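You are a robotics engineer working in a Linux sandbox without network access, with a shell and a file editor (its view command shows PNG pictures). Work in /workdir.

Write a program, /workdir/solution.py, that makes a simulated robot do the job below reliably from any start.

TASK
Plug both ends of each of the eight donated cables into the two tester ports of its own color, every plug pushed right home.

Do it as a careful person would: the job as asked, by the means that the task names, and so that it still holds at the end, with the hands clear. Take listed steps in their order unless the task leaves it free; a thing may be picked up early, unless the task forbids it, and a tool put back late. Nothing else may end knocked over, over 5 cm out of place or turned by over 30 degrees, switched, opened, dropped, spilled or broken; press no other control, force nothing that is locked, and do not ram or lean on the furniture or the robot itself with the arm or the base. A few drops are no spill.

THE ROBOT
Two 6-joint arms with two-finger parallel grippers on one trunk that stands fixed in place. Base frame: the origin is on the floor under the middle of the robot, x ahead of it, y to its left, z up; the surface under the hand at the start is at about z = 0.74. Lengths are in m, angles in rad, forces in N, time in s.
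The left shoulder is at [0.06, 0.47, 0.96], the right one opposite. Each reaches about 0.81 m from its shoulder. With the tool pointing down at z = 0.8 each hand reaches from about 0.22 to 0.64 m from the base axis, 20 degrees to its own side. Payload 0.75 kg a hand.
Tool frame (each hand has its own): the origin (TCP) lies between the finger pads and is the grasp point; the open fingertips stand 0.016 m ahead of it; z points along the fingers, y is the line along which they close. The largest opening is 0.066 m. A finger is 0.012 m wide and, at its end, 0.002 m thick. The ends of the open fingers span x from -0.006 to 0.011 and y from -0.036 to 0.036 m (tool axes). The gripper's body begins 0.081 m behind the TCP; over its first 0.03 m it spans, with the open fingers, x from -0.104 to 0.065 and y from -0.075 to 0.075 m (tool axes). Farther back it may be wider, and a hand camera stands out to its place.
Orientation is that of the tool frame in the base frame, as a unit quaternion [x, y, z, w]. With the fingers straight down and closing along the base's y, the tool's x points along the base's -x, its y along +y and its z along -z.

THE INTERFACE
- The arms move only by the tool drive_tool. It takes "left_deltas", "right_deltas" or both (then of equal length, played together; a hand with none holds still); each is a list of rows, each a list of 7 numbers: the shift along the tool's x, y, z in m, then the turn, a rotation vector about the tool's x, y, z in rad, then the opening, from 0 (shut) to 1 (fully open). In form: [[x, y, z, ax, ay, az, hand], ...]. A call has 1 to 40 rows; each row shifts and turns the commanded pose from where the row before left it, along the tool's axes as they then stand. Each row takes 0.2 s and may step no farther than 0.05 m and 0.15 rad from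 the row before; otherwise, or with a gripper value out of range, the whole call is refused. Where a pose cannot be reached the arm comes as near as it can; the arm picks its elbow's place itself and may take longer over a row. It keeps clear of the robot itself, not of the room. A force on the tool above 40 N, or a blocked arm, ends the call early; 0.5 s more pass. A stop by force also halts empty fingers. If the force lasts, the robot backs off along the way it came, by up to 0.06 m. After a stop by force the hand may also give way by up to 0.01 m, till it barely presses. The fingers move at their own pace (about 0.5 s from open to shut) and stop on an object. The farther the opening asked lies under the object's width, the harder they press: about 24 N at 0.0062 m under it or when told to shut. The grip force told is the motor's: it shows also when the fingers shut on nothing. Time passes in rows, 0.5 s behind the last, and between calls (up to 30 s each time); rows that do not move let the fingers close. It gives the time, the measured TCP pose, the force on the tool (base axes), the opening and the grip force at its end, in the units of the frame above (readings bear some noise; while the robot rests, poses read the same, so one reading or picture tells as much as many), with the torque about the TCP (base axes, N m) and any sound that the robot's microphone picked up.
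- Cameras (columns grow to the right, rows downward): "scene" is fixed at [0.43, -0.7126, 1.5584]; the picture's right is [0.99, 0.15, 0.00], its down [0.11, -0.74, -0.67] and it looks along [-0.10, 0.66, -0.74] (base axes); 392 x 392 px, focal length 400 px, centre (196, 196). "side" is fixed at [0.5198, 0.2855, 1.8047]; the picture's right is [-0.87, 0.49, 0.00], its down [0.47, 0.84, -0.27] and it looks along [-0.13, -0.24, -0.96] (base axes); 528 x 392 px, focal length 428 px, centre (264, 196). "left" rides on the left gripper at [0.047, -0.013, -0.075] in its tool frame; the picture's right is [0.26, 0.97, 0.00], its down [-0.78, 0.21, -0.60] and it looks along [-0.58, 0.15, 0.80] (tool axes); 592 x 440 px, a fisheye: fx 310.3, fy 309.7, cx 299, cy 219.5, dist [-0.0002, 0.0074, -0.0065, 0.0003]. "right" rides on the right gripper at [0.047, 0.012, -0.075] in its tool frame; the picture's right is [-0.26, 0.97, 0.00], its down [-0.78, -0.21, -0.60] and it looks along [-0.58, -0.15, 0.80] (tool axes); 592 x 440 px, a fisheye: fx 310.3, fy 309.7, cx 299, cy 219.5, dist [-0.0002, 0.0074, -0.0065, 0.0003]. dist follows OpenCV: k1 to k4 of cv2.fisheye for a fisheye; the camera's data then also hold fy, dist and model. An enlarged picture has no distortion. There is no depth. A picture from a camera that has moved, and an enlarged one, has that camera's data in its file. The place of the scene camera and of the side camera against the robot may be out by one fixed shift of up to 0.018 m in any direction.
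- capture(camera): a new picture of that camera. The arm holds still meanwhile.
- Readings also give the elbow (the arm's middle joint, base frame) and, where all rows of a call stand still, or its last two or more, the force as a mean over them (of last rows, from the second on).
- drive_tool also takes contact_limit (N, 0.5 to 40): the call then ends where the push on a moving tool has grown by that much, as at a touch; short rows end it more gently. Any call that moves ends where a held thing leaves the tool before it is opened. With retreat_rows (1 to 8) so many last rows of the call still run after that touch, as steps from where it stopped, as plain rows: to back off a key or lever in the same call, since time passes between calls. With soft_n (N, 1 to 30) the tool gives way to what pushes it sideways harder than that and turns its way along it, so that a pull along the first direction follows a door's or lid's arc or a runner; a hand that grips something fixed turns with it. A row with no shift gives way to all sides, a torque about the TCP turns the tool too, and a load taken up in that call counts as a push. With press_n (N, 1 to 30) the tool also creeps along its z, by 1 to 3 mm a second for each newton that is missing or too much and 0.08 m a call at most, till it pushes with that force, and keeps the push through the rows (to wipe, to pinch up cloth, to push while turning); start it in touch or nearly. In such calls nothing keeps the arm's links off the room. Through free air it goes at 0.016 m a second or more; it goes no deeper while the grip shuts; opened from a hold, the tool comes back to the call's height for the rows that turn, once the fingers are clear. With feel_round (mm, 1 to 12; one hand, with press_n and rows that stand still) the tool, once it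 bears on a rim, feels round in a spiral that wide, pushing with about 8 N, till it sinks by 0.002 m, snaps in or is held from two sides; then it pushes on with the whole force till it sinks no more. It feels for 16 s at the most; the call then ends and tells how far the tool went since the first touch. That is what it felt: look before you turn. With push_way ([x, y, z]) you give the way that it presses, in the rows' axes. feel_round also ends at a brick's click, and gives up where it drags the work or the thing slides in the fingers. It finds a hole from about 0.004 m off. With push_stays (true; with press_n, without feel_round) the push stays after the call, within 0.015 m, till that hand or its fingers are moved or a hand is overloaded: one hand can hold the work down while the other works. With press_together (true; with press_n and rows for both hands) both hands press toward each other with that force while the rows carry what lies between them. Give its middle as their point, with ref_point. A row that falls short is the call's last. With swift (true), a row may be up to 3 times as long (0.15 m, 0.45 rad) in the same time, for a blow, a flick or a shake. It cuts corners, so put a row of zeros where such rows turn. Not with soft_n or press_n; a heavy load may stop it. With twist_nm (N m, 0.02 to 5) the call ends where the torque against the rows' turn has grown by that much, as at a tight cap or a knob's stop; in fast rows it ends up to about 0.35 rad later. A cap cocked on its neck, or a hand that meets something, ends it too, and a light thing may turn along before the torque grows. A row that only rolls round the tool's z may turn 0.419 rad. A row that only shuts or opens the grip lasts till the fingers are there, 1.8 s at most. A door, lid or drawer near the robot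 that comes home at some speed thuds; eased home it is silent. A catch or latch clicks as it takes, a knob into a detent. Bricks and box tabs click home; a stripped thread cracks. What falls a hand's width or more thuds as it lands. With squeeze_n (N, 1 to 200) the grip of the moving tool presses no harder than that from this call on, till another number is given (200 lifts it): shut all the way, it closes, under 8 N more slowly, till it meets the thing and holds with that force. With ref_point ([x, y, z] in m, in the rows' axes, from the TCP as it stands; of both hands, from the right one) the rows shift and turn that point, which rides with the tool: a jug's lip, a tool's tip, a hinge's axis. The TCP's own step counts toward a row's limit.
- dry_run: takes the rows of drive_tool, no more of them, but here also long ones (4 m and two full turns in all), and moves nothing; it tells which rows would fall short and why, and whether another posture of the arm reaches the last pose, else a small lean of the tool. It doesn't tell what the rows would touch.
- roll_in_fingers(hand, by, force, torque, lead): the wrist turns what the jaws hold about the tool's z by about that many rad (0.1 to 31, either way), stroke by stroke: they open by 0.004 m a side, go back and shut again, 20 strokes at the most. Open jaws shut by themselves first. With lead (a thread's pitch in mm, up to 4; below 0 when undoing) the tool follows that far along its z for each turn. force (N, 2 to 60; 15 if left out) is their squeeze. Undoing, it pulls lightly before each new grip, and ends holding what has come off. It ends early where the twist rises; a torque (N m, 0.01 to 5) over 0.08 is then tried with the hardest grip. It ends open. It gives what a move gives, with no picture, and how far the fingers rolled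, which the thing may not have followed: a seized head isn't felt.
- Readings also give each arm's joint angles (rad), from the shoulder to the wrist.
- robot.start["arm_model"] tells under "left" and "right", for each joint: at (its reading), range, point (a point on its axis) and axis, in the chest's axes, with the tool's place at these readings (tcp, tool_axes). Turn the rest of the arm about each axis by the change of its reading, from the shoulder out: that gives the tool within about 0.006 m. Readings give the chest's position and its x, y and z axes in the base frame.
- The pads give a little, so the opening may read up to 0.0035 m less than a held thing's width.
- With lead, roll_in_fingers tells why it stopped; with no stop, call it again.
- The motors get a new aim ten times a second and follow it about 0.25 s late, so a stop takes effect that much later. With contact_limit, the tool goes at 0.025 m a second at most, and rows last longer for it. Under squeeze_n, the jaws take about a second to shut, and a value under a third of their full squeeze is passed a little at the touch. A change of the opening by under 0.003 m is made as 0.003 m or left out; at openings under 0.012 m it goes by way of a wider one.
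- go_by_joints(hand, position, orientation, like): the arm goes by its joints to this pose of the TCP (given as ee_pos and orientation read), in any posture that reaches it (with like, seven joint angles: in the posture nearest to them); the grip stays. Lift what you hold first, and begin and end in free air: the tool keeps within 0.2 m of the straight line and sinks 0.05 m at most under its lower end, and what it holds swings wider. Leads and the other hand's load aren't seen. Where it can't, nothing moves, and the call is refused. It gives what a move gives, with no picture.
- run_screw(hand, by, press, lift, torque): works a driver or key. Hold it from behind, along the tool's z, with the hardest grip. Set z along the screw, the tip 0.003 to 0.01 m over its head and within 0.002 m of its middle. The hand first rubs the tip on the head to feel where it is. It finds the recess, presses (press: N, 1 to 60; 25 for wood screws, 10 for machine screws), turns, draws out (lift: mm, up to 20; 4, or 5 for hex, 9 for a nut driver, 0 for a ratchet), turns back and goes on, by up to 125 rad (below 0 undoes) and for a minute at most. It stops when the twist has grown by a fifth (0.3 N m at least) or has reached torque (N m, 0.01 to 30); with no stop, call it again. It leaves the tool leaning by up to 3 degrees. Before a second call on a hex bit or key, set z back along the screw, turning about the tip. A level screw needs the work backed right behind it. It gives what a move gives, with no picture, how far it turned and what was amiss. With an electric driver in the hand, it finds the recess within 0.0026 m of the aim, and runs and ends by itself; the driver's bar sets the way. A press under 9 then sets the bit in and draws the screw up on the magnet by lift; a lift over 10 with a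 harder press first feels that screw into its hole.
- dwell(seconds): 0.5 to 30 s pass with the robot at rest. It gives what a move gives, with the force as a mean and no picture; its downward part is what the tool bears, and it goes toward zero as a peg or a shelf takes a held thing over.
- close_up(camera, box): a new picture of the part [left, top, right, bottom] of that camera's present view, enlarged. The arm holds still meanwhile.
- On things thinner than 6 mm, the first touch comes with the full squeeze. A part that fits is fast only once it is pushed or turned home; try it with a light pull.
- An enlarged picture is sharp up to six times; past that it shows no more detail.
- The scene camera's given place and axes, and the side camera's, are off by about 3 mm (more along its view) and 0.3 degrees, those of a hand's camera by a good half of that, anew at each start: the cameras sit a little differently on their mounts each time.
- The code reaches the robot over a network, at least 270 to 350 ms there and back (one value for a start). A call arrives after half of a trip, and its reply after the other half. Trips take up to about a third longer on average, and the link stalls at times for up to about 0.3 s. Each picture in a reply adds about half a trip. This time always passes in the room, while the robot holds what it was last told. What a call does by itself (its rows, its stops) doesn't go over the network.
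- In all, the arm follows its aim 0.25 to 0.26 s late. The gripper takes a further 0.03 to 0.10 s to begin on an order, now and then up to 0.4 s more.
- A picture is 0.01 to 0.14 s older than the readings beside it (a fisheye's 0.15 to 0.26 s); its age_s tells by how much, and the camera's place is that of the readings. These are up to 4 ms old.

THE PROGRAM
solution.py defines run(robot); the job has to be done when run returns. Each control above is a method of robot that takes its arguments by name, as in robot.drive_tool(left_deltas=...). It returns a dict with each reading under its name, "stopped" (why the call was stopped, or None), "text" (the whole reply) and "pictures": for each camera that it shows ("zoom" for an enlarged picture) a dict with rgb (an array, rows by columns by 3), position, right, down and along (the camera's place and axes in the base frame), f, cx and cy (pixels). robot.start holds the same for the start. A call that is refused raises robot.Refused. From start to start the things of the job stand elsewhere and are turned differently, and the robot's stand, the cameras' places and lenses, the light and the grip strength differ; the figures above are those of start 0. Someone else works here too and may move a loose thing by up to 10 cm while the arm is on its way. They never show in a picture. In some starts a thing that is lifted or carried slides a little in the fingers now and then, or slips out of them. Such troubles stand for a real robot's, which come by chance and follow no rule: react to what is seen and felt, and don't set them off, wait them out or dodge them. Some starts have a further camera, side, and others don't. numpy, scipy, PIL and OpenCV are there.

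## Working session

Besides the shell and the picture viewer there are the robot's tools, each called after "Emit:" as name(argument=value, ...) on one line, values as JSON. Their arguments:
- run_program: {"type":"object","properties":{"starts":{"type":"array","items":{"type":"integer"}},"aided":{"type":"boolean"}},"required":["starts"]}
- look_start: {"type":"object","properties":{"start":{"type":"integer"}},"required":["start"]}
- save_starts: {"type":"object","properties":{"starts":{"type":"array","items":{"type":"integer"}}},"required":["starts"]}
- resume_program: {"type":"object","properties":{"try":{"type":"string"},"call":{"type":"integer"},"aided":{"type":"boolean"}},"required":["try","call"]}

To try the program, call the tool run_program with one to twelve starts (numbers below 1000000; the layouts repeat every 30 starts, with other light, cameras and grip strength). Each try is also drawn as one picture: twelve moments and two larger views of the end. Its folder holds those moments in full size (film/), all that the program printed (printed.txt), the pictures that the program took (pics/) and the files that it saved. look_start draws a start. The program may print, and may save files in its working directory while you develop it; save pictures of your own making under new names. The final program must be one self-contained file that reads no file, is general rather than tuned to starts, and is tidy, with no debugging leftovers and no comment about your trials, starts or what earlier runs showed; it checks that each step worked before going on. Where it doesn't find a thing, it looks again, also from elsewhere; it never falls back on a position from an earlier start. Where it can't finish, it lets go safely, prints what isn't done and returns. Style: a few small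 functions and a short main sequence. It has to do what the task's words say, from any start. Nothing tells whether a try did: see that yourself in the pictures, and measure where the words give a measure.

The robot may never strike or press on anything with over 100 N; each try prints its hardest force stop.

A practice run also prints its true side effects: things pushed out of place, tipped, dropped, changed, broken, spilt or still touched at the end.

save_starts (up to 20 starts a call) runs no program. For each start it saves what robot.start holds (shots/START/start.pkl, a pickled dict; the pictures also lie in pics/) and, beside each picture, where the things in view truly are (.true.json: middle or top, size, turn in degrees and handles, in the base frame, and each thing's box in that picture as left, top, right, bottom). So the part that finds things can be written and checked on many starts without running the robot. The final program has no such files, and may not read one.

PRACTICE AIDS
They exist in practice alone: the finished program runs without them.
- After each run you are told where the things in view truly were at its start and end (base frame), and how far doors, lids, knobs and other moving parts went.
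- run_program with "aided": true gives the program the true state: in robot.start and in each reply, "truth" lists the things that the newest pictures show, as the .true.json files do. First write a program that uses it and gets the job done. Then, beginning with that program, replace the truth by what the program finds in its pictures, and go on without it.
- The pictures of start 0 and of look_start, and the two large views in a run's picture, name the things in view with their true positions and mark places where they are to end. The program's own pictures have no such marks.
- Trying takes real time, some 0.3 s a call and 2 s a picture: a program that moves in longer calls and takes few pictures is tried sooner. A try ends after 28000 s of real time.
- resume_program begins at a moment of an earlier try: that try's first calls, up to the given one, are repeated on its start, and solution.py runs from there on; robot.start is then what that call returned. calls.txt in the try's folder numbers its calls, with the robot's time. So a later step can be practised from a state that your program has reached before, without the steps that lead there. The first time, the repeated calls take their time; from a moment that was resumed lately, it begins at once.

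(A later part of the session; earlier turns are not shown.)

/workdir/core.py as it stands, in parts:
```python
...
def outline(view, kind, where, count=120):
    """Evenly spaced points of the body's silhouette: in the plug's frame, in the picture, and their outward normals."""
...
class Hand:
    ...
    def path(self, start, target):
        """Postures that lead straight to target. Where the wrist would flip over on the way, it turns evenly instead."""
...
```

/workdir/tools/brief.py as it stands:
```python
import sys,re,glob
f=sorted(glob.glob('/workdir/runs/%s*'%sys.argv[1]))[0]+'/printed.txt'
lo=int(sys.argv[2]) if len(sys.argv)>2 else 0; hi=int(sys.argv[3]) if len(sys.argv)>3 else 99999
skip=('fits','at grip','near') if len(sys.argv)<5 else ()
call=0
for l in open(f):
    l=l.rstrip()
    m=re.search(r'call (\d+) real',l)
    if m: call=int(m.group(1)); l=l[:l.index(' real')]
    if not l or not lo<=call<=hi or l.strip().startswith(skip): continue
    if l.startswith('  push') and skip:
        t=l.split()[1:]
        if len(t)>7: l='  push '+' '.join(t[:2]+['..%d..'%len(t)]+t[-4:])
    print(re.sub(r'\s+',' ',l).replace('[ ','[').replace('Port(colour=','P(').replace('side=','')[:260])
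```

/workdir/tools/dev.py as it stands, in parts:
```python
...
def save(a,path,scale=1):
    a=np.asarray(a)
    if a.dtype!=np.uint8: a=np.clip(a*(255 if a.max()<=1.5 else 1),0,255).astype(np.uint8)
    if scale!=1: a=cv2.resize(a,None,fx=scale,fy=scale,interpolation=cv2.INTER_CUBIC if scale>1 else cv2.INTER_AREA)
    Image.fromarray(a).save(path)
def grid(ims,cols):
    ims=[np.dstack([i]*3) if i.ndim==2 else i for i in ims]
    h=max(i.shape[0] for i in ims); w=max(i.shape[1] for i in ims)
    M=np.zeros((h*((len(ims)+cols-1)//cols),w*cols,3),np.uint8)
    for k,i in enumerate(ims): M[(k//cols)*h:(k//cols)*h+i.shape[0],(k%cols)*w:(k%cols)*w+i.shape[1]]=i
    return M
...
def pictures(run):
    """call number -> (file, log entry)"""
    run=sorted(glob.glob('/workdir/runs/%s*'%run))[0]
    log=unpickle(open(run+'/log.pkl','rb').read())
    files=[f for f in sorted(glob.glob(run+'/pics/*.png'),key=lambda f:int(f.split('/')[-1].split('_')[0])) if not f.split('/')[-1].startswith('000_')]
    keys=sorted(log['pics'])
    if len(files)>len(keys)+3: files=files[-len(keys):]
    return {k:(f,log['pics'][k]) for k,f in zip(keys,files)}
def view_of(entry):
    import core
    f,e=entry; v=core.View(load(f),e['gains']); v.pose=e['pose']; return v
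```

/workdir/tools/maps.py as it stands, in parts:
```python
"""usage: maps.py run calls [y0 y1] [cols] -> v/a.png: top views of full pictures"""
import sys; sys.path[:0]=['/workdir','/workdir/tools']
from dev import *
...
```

View /workdir/v/a.png

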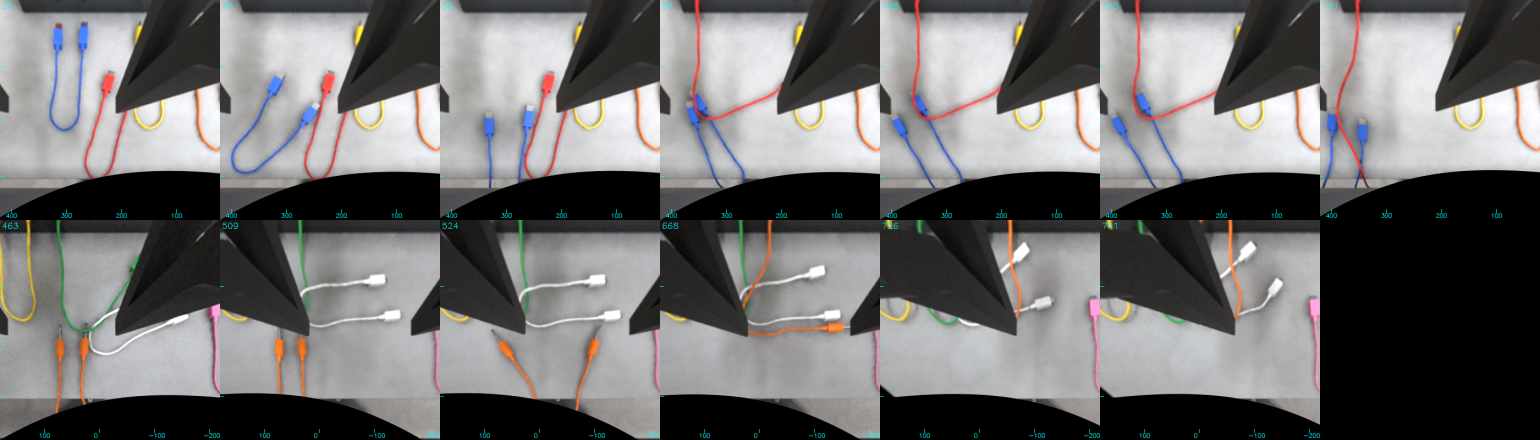

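```bash
cd /workdir && cat > tools/stack.sh <<'EOF'
#!/bin/bash
# stack.sh "args1" "args2" ...: stacks maps
cd /workdir; i=0; for a in "$@"; do python3 tools/maps.py $a >/dev/null; cp v/a.png /tmp/st$i.png; i=$((i+1)); done
python3 -c "
from PIL import Image
I=[Image.open('/tmp/st%d.png'%k) for k in range($i)]; c=Image.new('RGB',(max(a.width for a in I),sum(a.height for a in I))); y=0
for a in I: c.paste(a,(0,y)); y+=a.height
c.save('v/a.png')"
EOF
chmod +x tools/stack.sh; python3 tools/brief.py 030_start57 480 1200 | grep -v "measure\|width\|push\|port\|inspect\|missed by\|askew" | cut -c1-150 | awk '/t=/{printf "\n%s %s", substr($1,1,3), $4; next}{printf "%s",$0}'; tools/stack.sh "030_start57 480-1145 -400 60 6 0.56"
```

```text
gre 488 survey 2 gre(-46 -65 -37) ora(-209 62 0) ora(-208 20 0) whi(-132 -132 7) whi(-142 -92 0) pin(-35 -153 -15) pin(-43 -109 -7) insert P(3, -1) right effort 31 tilt 45 roll 0
gre 529
ora 532 survey 2 ora(-208 62 0) ora(-207 21 0) whi(-129 -130 7) whi(-141 -90 7) pin(-46 -107 0) pin(-40 -152 0) clear white to [-215. -90. 0.] right tilt 7 skew 0
ora 547 survey 2 ora(-207 62 0) ora(-207 21 0) whi(-201 -88 15) whi(-165 -132 7) pin(-46 -107 0) pin(-40 -152 0) spread to [-205. -50. 0.] right tilt 14 skew 0
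ora 562 survey 2 ora(-201 -50 -7) ora(-205 60 15) whi(-201 -89 15) whi(-167 -132 7) pin(-46 -107 0) pin(-39 -153 0) insert P(4, 1) right effort 30 tilt 20 roll 12
ora 613 survey 2 ora(-116 -89 -22) whi(-201 -88 15) whi(-167 -132 7) pin(-46 -107 0) pin(-39 -153 0) insert P(4, -1) right effort 28 tilt 29 roll 0
ora 670
ora 694
whi 697 survey 2 whi(-167 -131 15) whi(-200 -87 15) pur(-67 -268 0) pur(-86 -314 0) pin(-46 -107 0) pin(-39 -152 0) clear pink to [-215. -170. 0.] right tilt 14 skew 0
whi 713 survey 2 whi(-243 -98 -15) whi(-232 -48 -15) pur(-67 -268 0) pur(-86 -314 0) pin(-126 -119 -15) pin(-191 -181 -29) clear pink to [-215. -140. 0.] right tilt 7 skew 0
whi 728 survey 2 whi(-230 -49 -15) whi(-229 -89 -7) pur(-67 -268 0) pur(-87 -314 0) pin(-190 -151 -29) pin(-195 -178 -45) spread to [-225. -220. 0.] right tilt 0 skew 0
whi 744 survey 2 whi(-234 -62 37) whi(-222 -221 -22) pur(-67 -268 0) pur(-86 -314 0) pin(-176 -210 -7) to [-135. -110. 0.] right tilt 7 skew 0
whi 759 survey 2 whi(-140 -109 -7) whi(-227 -226 -52) pur(-66 -268 0) pur(-87 -314 0) pin(-172 -212 -15) clear pink to [-215. -190. 0.] right tilt 0 skew 0
whi 774 survey 2 whi(-141 -109 -7) whi(-291 -237 -75) pur(-67 -268 0) pur(-88 -314 0) pin(-197 -224 -37) pin(-214 -191 0) insert P(5, 1) right effort 26 tilt 25 roll 0
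whi 826 survey 6 pur(-70 -312 7) pur(-67 -267 0) pin(-197 -228 -45) pin(-207 -197 -7) SETBACK the plug can't be found
whi 840 survey 6 pur(-70 -312 7) pur(-67 -267 0) pin(-198 -228 -45) pin(-207 -197 -7) SETBACK the plug can't be found
whi 857 survey 6 pur(-70 -312 7) pur(-68 -267 0) pin(-197 -228 -45) pin(-206 -197 -7) SETBACK the plug can't be found
whi 874 survey 6 pur(-67 -267 0) pur(-70 -313 0) pin(-199 -227 -45) pin(-207 -197 -7) SETBACK the plug can't be found
pur 891 survey 2 pur(-72 -313 0) pur(-68 -267 0) pin(-196 -229 -45) pin(-204 -196 -15) insert P(6, 1) right effort 26 tilt 14 roll 0
pur 929 survey 2 pur(-61 -316 -37) pin(-197 -228 -45) pin(-202 -196 -15) insert P(6, -1) right effort 26 tilt 20 roll 0
pur 965
pin 968 survey 2 pin(-198 -228 -45) pin(-204 -195 -15) spread to [-195. -370. 0.] right tilt 0 skew 0
pin 983 survey 2 whi(-271 -260 -127) pin(-193 -375 -45) pin(-229 -362 -97) insert P(7, 1) right effort 26 tilt 14 roll 0
pin 1022 survey 2 whi(-152 -323 -97) pin(-19 -297 0) clear white to [-215. -320. 0.] right tilt 0 skew 0
pin 1037 survey 2 whi(-153 -326 0) pin(-21 -270 45) clear white to [-215. -330. 0.] right tilt -10 skew 0
pin 1053 survey 2 whi(-164 -334 0) pin(-23 -266 52) clear white to [-215. -330. 0.] right tilt -10 skew 0
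pin 1068 survey 2 whi(-182 -334 -7) pin(-24 -267 52) clear white to [-215. -330. 0.] right tilt -20 skew 0
pin 1083 survey 2 whi(-186 -332 -7) pin(-23 -269 45) clear white to [-215. -330. 0.] right tilt -20 skew 0
pin 1098 survey 2 whi(-181 -333 -7) pin(-24 -267 52) clear white to [-215. -330. 0.] right tilt -20 skew 0
pin 1114 survey 2 whi(-184 -332 -7) pin(-23 -266 52) SETBACK the plug is out of reach
pin 1121 survey 2 whi(-185 -332 -7) pin(-23 -266 52) SETBACK the plug is out of reach
pin 1131 survey 2 whi(-186 -332 -7) pin(-23 -266 52) SETBACK the plug is out of reach
pin 1141 survey 2 whi(-186 -332 -7) pin(-23 -266 52) MIRAGE
pin 1151 survey 3 whi(-185 -332 -7) pin(-49 -311 -22) MIRAGE
pin 1160 survey 4 whi(-185 -332 -7) pin(-50 -282 0) MIRAGE
pin 1171 survey 3 whi(-187 -332 -7) pin(-20 -284 75)
red 1178
blu 1182
yel 1185
gre 1188
ora 1192
whi 1195 survey 2 whi(-184 -334 -7) pin(-26 -312 0) to [-135. -160. 0.] right tilt -10 skew 0
```

View /workdir/v/a.png

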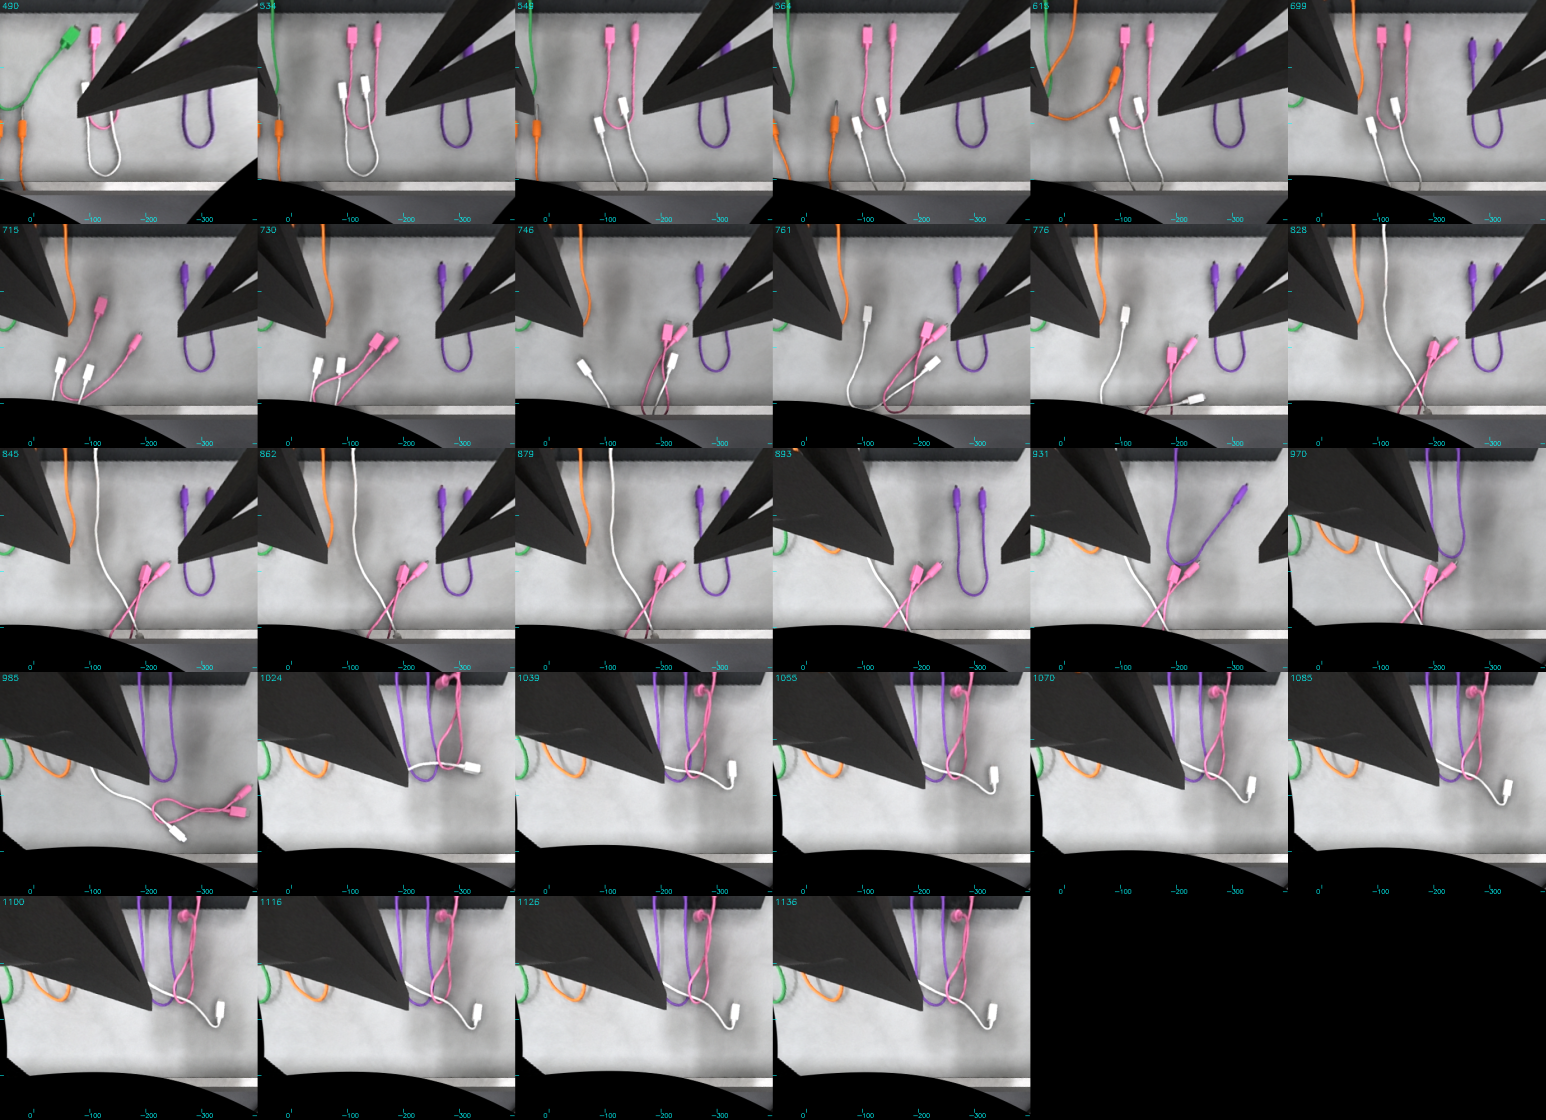

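```bash
cd /workdir && for s in 36 39 57; do grep -B6 "SETBACK the fingers missed" runs/030_start$s/printed.txt | grep "inspect\|fits\|width" | sed 's/  */ /g' | paste - - - | cut -c1-200 | head -7; done; python3 - <<'EOF'
import sys; sys.path[:0]=['/workdir','/workdir/tools']
from dev import *
import core
ims=[]
for run,calls in (('030_start36',(502,851,910)),('030_start39',(456,711,764,1122))):
    P=pictures(run)
    for c in calls:
        n=min(k for k,(f,e) in P.items() if k>c and 'zoom' in f)
        for m in (n-1,n):
            f,e=P[m]; im=np.array(Image.open(f).convert('RGB')); k=200/im.shape[0]; im=cv2.resize(im,None,fx=k,fy=k,interpolation=cv2.INTER_AREA)
            for kind,where,col in e.get('draw',[]):
                for p in core.outline(view_of((f,e)),kind,where,40)[1]: cv2.circle(im,(int(p[0]*k),int(p[1]*k)),1,col,-1)
            cv2.putText(im,str(m),(3,15),0,0.5,(0,255,255),1); ims.append(im)
save(grid([np.hstack(ims[i:i+2]) for i in range(0,len(ims),2)],3),'v/a.png')
EOF
```

```text
 fits [0.43 0.7 0.58 0.48 0.48]	 fits [0.43 0.69 0.57 0.47 0.42]	 inspect USB-C [-47.4 -5.2 0.8 -1. 12. -10.1] share 0.70
 width 0.0 of 14.0 along -2.0 gaps [11. 12.]	 fits [0.64 0.63 0.72 0.69 0.61]	 fits [0.64 0.71 0.69 0.74 0.62]
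 inspect USB-C [-162.6 -61.7 -3.3 53.8 -25.8 -67.4] share 0.74	 width 0.0 of 14.0 along -2.0 gaps [12. 12.]	 fits [0.6 0.59 0.64 0.64 0.49]
 inspect USB-C [-161.6 -17.4 -7.6 -44.4 10. 155.9] share 0.64	 width 0.0 of 14.0 along 0 gaps [12. 12.]	 fits [0.43 0.57 0.59 0.31 0.57]
 fits [0.42 0.38 0.54 0.31 0.58]	 inspect USB-C [-154.8 -155.3 8.9 -47.7 4.1 -145.7] share 0.59	 width 0.0 of 14.0 along 0 gaps [12. 12.]
 fits [0.39 0.33 0.54 0.12 0.58]	 fits [0.51 0.35 0.38 0.66 0.69]	 inspect USB-C [-160.2 -144.8 6. 69.8 8. 23.4] share 0.69
 width 0.0 of 14.0 along -2.0 gaps [12. 12.]	 fits [0.6 0.6 0.6 0.3 0.57]	 fits [0.44 0.36 0.62 0.3 0.62]
 fits [0.34 0.52 0.48 0.62 0.33]	 fits [0.43 0.49 0.35 0.53 0.39]	 inspect USB-C [ -56.4 -106.5 -8.1 24.5 -0.3 -63.2] share 0.62
 width 0.0 of 14.0 along -2.0 gaps [12. 12.]	 fits [0.71 0.67 0.69 0.68 0.73]	 fits [0.7 0.66 0.68 0.68 0.74]
 inspect USB-C [-244.1 -203. 22.5 102.7 8.9 -125.2] share 0.74	 width 0.0 of 14.0 along 0 gaps [ 7.5 12. ]	 fits [0.2 0.35 0.57 0.8 0.61 0.88 0.83]
 inspect barrel [-146. -237.5 6.4 0. -0. -1.2] share 0.89	 width 0.0 of 12.8 along -21.0 gaps [ 7.5 12. ]	 fits [0.61 0.61 0.61 0.66 0.58]
 fits [0.49 0.63 0.65 0.62 0.57]	 inspect USB-C [-163.2 -173.5 7. 65.1 -7.6 -69.9] share 0.66	 width 0.0 of 14.0 along -2.0 gaps [12. 12.]
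 fits [0.37 0.64 0.64 0.66 0.58]	 fits [0.38 0.63 0.57 0.67 0.56]	 inspect USB-C [-170.3 -176.8 6.9 62.3 -5.6 -65.8] share 0.67
 width 0.0 of 14.0 along -2.0 gaps [12. 12.]		
 fits [0.27 0.27 0.5 0.28 0.34]	 fits [0.23 0.44 0.82 0.35 0.18]	 inspect USB-C [-184.4 -175.9 15.3 -47.8 41.4 42.4] share 0.82
 width 0.0 of 14.0 along 1.0 gaps [12. 2.5]	 fits [0.34 0.37 0.36 0.36 0.23 0.2 0.22]	 fits [0.28 0.36 0.36 0.38 0.48 0.38 0.25]
 inspect USB-A [-103.3 -236. 20.1 94. 11.6 62.8] share 0.47	 width 0.0 of 17.0 along -5.0 gaps [12. 12.]	 fits [0.26 0.23 0.24 0.23 0.23 0.19 0.17]
 fits [0.24 0.23 0.56 0.13 0.53 0.71 0.85]	 inspect barrel [-119.2 -270.5 11. -4.5 17.6 62.5] share 0.85	 width 0.0 of 12.8 along -2.0 gaps [ 8.5 12. ]
```

View /workdir/v/a.png

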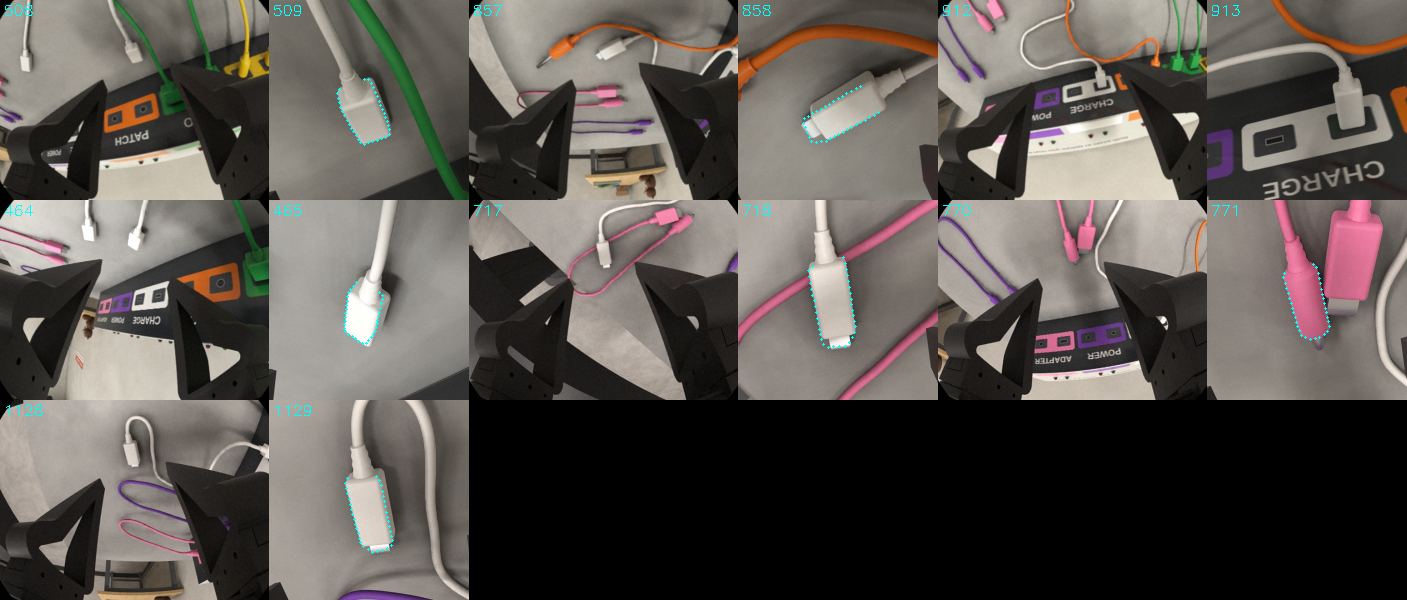

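```bash
cd /workdir && wc -l src/*.py && cat src/g_job.py
```

```text
  166 src/a_base.py
  126 src/b_tester.py
   87 src/c_kin.py
  115 src/c_plug.py
   70 src/c_spot.py
  225 src/d_hand.py
  135 src/e_plan.py
  283 src/f_act.py
  292 src/g_job.py
  106 src/y_dev.py
 1605 total


# ---------------------------------------------------------------- the job

PORTS = [port for colour in range(8) for port in ports_of(colour)]


class Bench:
    """The two hands, the state of the ports and what was last seen on the table."""

    def __init__(self, robot):
        self.filled, self.snapped, self.pressed, self.home = set(), set(), set(), set()
        self.plugs, self.mirages, self.jams, self.tables = [], [], [], []
        self.hands = [Hand(robot, side, self.filled) for side in ("left", "right")]

    def use(self, hand):
        for other in self.hands:
            if other is not hand and not other.parked:
                other.travel(self.parking(other))
                other.parked = True
        return hand

    def parking(self, hand):
        return tool_pose([-0.2, self.middle() + 0.33 * hand.sign, 0.25])

    def hand_near(self, y):
        return self.hands[int(y < self.middle())]

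    def middle(self):
        """Where the robot's middle plane meets the tester."""
        return np.mean([carry(hand.calibration.origin(), [0.4, 0, TABLE_Z])[1] for hand in self.hands])

    def shut_lanes(self, but=None):
        return {port.colour for port in self.filled} - {but}

    def open_ports(self, colour):
        return [port for port in ports_of(colour) if port not in self.filled]

    def loose(self, colour):
        return [plug for plug in self.plugs if plug.colour == colour]


def calibrate(bench):
    """Each hand looks at the tester from several places, which shows how its arm's readings are off."""
    for hand in bench.hands:
        bench.use(hand)
        for x, y, z, yaw in ((-0.25, 0.3, 0.2, 0), (-0.25, 0.18, 0.18, 0.26), (-0.25, 0.05, 0.18, -0.17),
                             (-0.13, 0.1, 0.11, 0.17), (-0.12, 0.28, 0.1, -0.17)):
            hand.travel(tool_pose([x, bench.middle() + hand.sign * y, z], hand.sign * yaw, 0.3))
            hand.look()


def overlaps(plug, others):
    """Whether one of the others, of the same colour, takes up the same place."""
    return any(other.colour == plug.colour and np.all(abs(inverse(other.where) @ plug.where)[:2, 3] < (0.024, 0.011))
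               for other in others)


def survey(bench, colour):
    """Finds the loose plugs around a colour's ports, looking farther afield till that colour's are all seen."""
    bench.tables, sightings = [], []
    lane = np.clip(panel_y(colour), -0.28, 0.28)
    for count, (x, aside) in enumerate(((-0.25, 0), (-0.15, 0), (-0.2, 0.12), (-0.2, -0.12), (-0.2, 0.3), (-0.2, -0.3))):
        y = np.clip(lane + aside, -0.38, 0.38)
        hand = bench.use(bench.hand_near(y))
        hand.opening = FULL_OPENING
        hand.travel(min((tool_pose([x, y, 0.19], 0, tilt) for tilt in ALL_TILTS[3:7]), key=lambda tool: hand.effort(tool) // 35))
        bench.tables.append(TableMap(hand.look()))
        sightings += [(score, Plug(c, PORT_KINDS[c][0], where)) for c in range(8) if bench.open_ports(c)
                      for score, where in spot_plugs(bench.tables[-1], c) if abs(where[1, 3] - y) < 0.25]
        bench.plugs = []
        for score, plug in sorted(sightings, key=lambda sighting: -sighting[0]):
            if (score > (0.9 if count < 3 else 0.8) and len(bench.loose(plug.colour)) < len(bench.open_ports(plug.colour))
                    and not overlaps(plug, bench.plugs + bench.mirages)):
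                bench.plugs.append(plug)
        if count and len(bench.loose(colour)) == len(bench.open_ports(colour)):
            break
    print(" survey", count + 1, *["%s(%d %d %d)" % (COLOURS[p.colour][:3], *(1000 * p.where[:2, 3]), np.degrees(heading(p.where))) for p in sorted(bench.plugs, key=lambda p: p.colour) if abs(p.where[1, 3] - lane) < 0.2])  #DEV


def free_places(bench, plug, wish, shut_lanes):
    """Places where a plug can be laid down, the best first."""
    points = np.mgrid[BACK_X - 0.01:-0.09:0.01, -0.42:0.421:0.01].reshape(2, -1).T
    cost = np.linalg.norm(points - wish, axis=1)
    for table in bench.tables:
        others = cv2.blur((table.things & (table.labels != plug.colour)).astype(np.float32), (33, 45))
        cost += 0.3 * table.read(others, points) / len(bench.tables)
    for colour in shut_lanes:
        cost[np.any([in_lane(points + margin, colour) for margin in ((0.02, 0), (0, 0.012), (0, -0.012))], axis=0)] = np.inf
    for other in bench.plugs:
        if not overlaps(other, [plug]):
            cost[np.all(abs(points - other.where[:2, 3]) < (0.055, 0.033), axis=1)] = np.inf
    return [pose([*points[i], plug.kind.height / 2]) for i in np.argsort(cost)[:150] if cost[i] < np.inf]


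def inserter(bench, where, port, lenience=0):
    """The hand that can take a plug from there and push it into the port with ease, if there is one."""
    hand, ease = best((hand, -plan_insertion(hand, where, port)[0]) for hand in bench.hands)
    easiest = min(min(hand.efforts[port])[0] for hand in bench.hands)
    return hand if -ease < (1.2 + 0.3 * lenience) * max(31, easiest + 3) else None


def end_for_end(plug):
    """Whether a plug points back at the robot, and the half turn by which it is then taken."""
    backward = abs(heading(plug.where)) > 2.1
    return backward, pose(rotation=turn("z", np.pi * backward))


def relocate(bench, plug, wish, shut_lanes, port=None):
    """Lays a plug down near the wished place; with a port, where it can be taken to that port from.

    One that points back at the robot is only turned part of the way.
    """
    hand = bench.use(min(bench.hands, key=lambda hand: plan_handling(hand, plug.where @ end_for_end(plug)[1])[0]
                         + min(plan_handling(hand, pose([*wish, 0.006]))[0], 45)))
    plug, table = inspect(hand, plug)
    backward, flip = end_for_end(plug)
    along = 0 if backward else plan_grip(table, plug, overlaps(plug, bench.jams))
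    places = free_places(bench, plug, wish, shut_lanes)
    handy = (place for place in places[:40] if port is None or all(
        inserter(bench, place @ twist([-0.012, 0, 0, 0, 0, yaw]), port) for yaw in (-0.2, 0.2)))
    turned = [place @ twist([0, 0, 0, 0, 0, share * heading(plug.where)]) @ flip for share in (0.5, 0.7) for place in places[:40:2]]
    plug = plug._replace(where=plug.where @ flip)
    if plan_handling(hand, plug.where, None, along)[0] == HARDEST:
        raise Setback("the plug is out of reach")
    for place in turned if backward else chain(handy, places, turned):
        if min(hand.effort(grip_pose(place, tilt)) for tilt in ALL_TILTS[1::2]) < 40:
            effort, tilt, skew = plan_handling(hand, plug.where, place, along)
            if effort < HARDEST:
                print("  to", fmt(place)[[0, 1, 5]], hand.side, "tilt %d skew %d" % (np.degrees(tilt), np.degrees(skew)))  #DEV
                pick(hand, plug, table, tilt, skew, along)
                return lay(hand, place, bench.shut_lanes(plug.colour))
    raise Setback("there is no place to lay the plug")


def retreat(bench, plug):
    """The place behind the lanes where a plug can go without running into its twin, which follows along its own cable."""
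    wish = np.array([BACK_X, plug.where[1, 3]])
    for twin in bench.loose(plug.colour):
        now, then = carry(inverse(twin.where), [plug.where[:3, 3], [*wish, 0]])[:, 1]
        if twin is not plug and abs(heading(twin.where)) < 0.9:
            wish[1] += np.sign(now) * np.clip(0.04 - np.sign(now) * then, 0, 0.06)
    return wish


def plug_in(bench, plug, port, tried):
    """Takes a plug to its port, or first to where a hand can do that."""
    hand, along = inserter(bench, plug.where, port, tried[port]), ON_BODY
    if hand:
        plug, table = inspect(bench.use(hand), plug)
        port = port if plug.kind == port_kind(port) else Port(port.colour, -port.side)
        along = plan_grip(table, plug, overlaps(plug, bench.jams))
    if not hand or not inserter(bench, plug.where, port, tried[port] + 0.2) or along == ON_SLEEVE:
        tried[port] += 1
        return relocate(bench, plug, (-0.14, port_pose(port)[1, 3]), bench.shut_lanes(plug.colour), port)
    effort, tilt, roll = plan_insertion(hand, plug.where, port)
    print("  insert", port, hand.side, "effort %.0f tilt %d roll %d" % (effort, np.degrees(tilt), np.degrees(roll)))  #DEV
    if port in bench.filled or effort == np.inf:
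        raise Setback("the plug can't be taken to its port")
    pick(hand, plug, table, tilt, 0, along)
    insert(hand, port, roll, bench.shut_lanes(plug.colour))
    bench.filled.add(port)
    if hand.snapped:
        bench.snapped.add(port)


def next_step(bench, colour, tried):
    """Does the one thing that this cable needs next: makes room for it, or plugs one end in, the left one first."""
    survey(bench, colour)
    mine, port = sorted(bench.loose(colour), key=lambda plug: -plug.where[1, 3]), bench.open_ports(colour)[0]
    if not mine:
        raise Setback("the plug can't be found")
    in_the_way = [other for other in bench.plugs if other.colour != colour
                  and (in_lane(other.where[:3, 3], colour) or any(sweeps(plug, other) for plug in mine))]
    if in_the_way and tried["clearing"] < 6:
        tried["clearing"] += 1
        plug = max(in_the_way, key=lambda plug: plug.where[0, 3] - 2 * abs(retreat(bench, plug)[1] - plug.where[1, 3]))
        print(" clear", COLOURS[plug.colour])  #DEV
        return relocate(bench, plug, retreat(bench, plug), bench.shut_lanes() | {colour})
    x, gap = mine[-1].where[0, 3], port_pose(port)[1, 3] - mine[-1].where[1, 3]
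    if len(mine) == 2 and gap < (0.11 if x > -0.09 else 0.025) and tried["spreading"] < 3:
        tried["spreading"] += 1
        print(" spread")  #DEV
        return relocate(bench, mine[1], (min(x, -0.125), port_pose(port)[1, 3] - max(gap, 0.08)), bench.shut_lanes(colour))
    plug_in(bench, mine[0], port, tried)


def review(bench, colour):
    """Sees which of a colour's ports have a plug and which of those are right home; gives the picture."""
    zoom = view_panel(bench.use(bench.hand_near(panel_y(colour))), colour)
    for port in ports_of(colour):
        where, share = fit_in_port([zoom], port, LEVEL_IN_PORT)
        print("  port", port.side, fmt(inverse(seated(port)) @ where), "share %.2f" % share)  #DEV
        short = port_kind(port).tip - tip_of(where, port)[0] if share > 0.14 else np.inf
        for record in (bench.filled, bench.home) + (bench.snapped, bench.pressed) * bool(short > 0.0025):
            record.discard(port)
        if short < np.inf:
            bench.filled.add(port)
        if port in bench.snapped or (port in bench.pressed and short < 0.0015 and abs(heading(where)) < 0.06):
            bench.home.add(port)
    return zoom


def finish(bench, port, zoom):
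    """Presses a plug home that is only part of the way in."""
    hand = bench.use(min(bench.hands, key=lambda hand: min(hand.efforts[port])))
    press_home(hand, port, zoom)
    (bench.snapped if hand.snapped else bench.pressed).add(port)


def put_down(bench, hand, choosy):
    """Draws the held plug back from the tester and lays it at a free place, or else right there."""
    x = hand.pose[0, 3]
    hand.move(shifted(hand.pose, FORWARD * (np.clip(x, TABLE_EDGE + 0.04, -0.08) - x)), stride=0.01)
    where, shut_lanes = hand.pose @ hand.held, bench.shut_lanes(hand.plug.colour)
    places = free_places(bench, hand.plug, (-0.14, where[1, 3]), shut_lanes)[::3] if choosy else []
    lay(hand, next((place for place in places if hand.effort(place @ inverse(hand.held)) < 60), at_height(where, 0.007)), shut_lanes)


def recover(bench):
    """Sets down whatever a hand still holds and takes the hands up out of the way."""
    for hand in bench.hands:
        for attempt in range(4):
            try:
                if hand.plug and hand.width > 0.002 and attempt < 2:
                    put_down(bench, hand, attempt == 0)
                if attempt < 3 and (hand.pose[2, 3] < TRAVEL_Z - 0.02 or not hand.opening):
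                    let_go(hand)
                if attempt > 1 or hand.angles[4] < 0 or abs(hand.angles[3]) > 1.7 or distance(hand.aim, hand.read) > 0.025:
                    hand.straighten(bench.parking(hand))
                break
            except (Setback, hand.robot.Refused) as reason:
                print("  recover", reason)  #DEV


def survives(bench, step, *arguments):
    """Does a step; if that goes wrong, it frees the hands and tells so."""
    try:
        step(bench, *arguments)
        bench.jams = []
    except Mirage as mirage:
        print("  MIRAGE")  #DEV
        bench.mirages.append(mirage.args[0])
    except (Setback, bench.hands[0].robot.Refused) as reason:
        print("  SETBACK", "the fingers met something" if isinstance(reason, Jam) else reason)  #DEV
        bench.jams = [reason.args[0]] if isinstance(reason, Jam) and not bench.jams else []
        recover(bench)
        return False
    return True


def advance(bench, colour, tried, unsure):
    """Checks on a cable's ports where that is due, and does what is needed next."""
    print(COLOURS[colour], "t=%d" % max(h.reply["time_s"] for h in bench.hands), mark(bench))  #DEV
    if unsure or not bench.open_ports(colour) or bench.filled.intersection(ports_of(colour)) - bench.snapped - bench.home:
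        zoom = review(bench, colour)
        for port in ports_of(colour):
            if port in bench.filled - bench.home and tried["pressing", port] < 3:
                tried["pressing", port] += 1
                return finish(bench, port, zoom)
    if bench.open_ports(colour):
        return next_step(bench, colour, tried)
    tried["all"] = 1


def plug_cable(bench, colour):
    """Works on one cable till both its plugs are seen to be home or too much has gone wrong.

    Tells whether there was nothing to do.
    """
    tried, unsure, bench.mirages = Counter(), colour in bench.shut_lanes(), []
    for step in range(18):
        unsure = not survives(bench, advance, colour, tried, unsure)
        tried["setbacks"] += unsure
        if tried["all"] or tried["setbacks"] > 3:
            return step == 0
    return False


def run(robot):
    """Fills the ports from left to right, so that cables which are hooked together never span a lane that is still to do."""
    bench = Bench(robot)
    survives(bench, calibrate)
    for hand in bench.hands:
        hand.efforts = {port: port_efforts(hand, port) for port in PORTS}
    for _ in range(LOG.get("rounds", 3)):
        if all([plug_cable(bench, colour) for colour in LOG.get("order", range(8))]):
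            break
    survives(bench, Bench.use, None)
    for port in PORTS:
        if port not in bench.home:
            print(f"Not done: the {COLOURS[port.colour]} plug in the {'left' if port.side > 0 else 'right'} port isn't home.")
```

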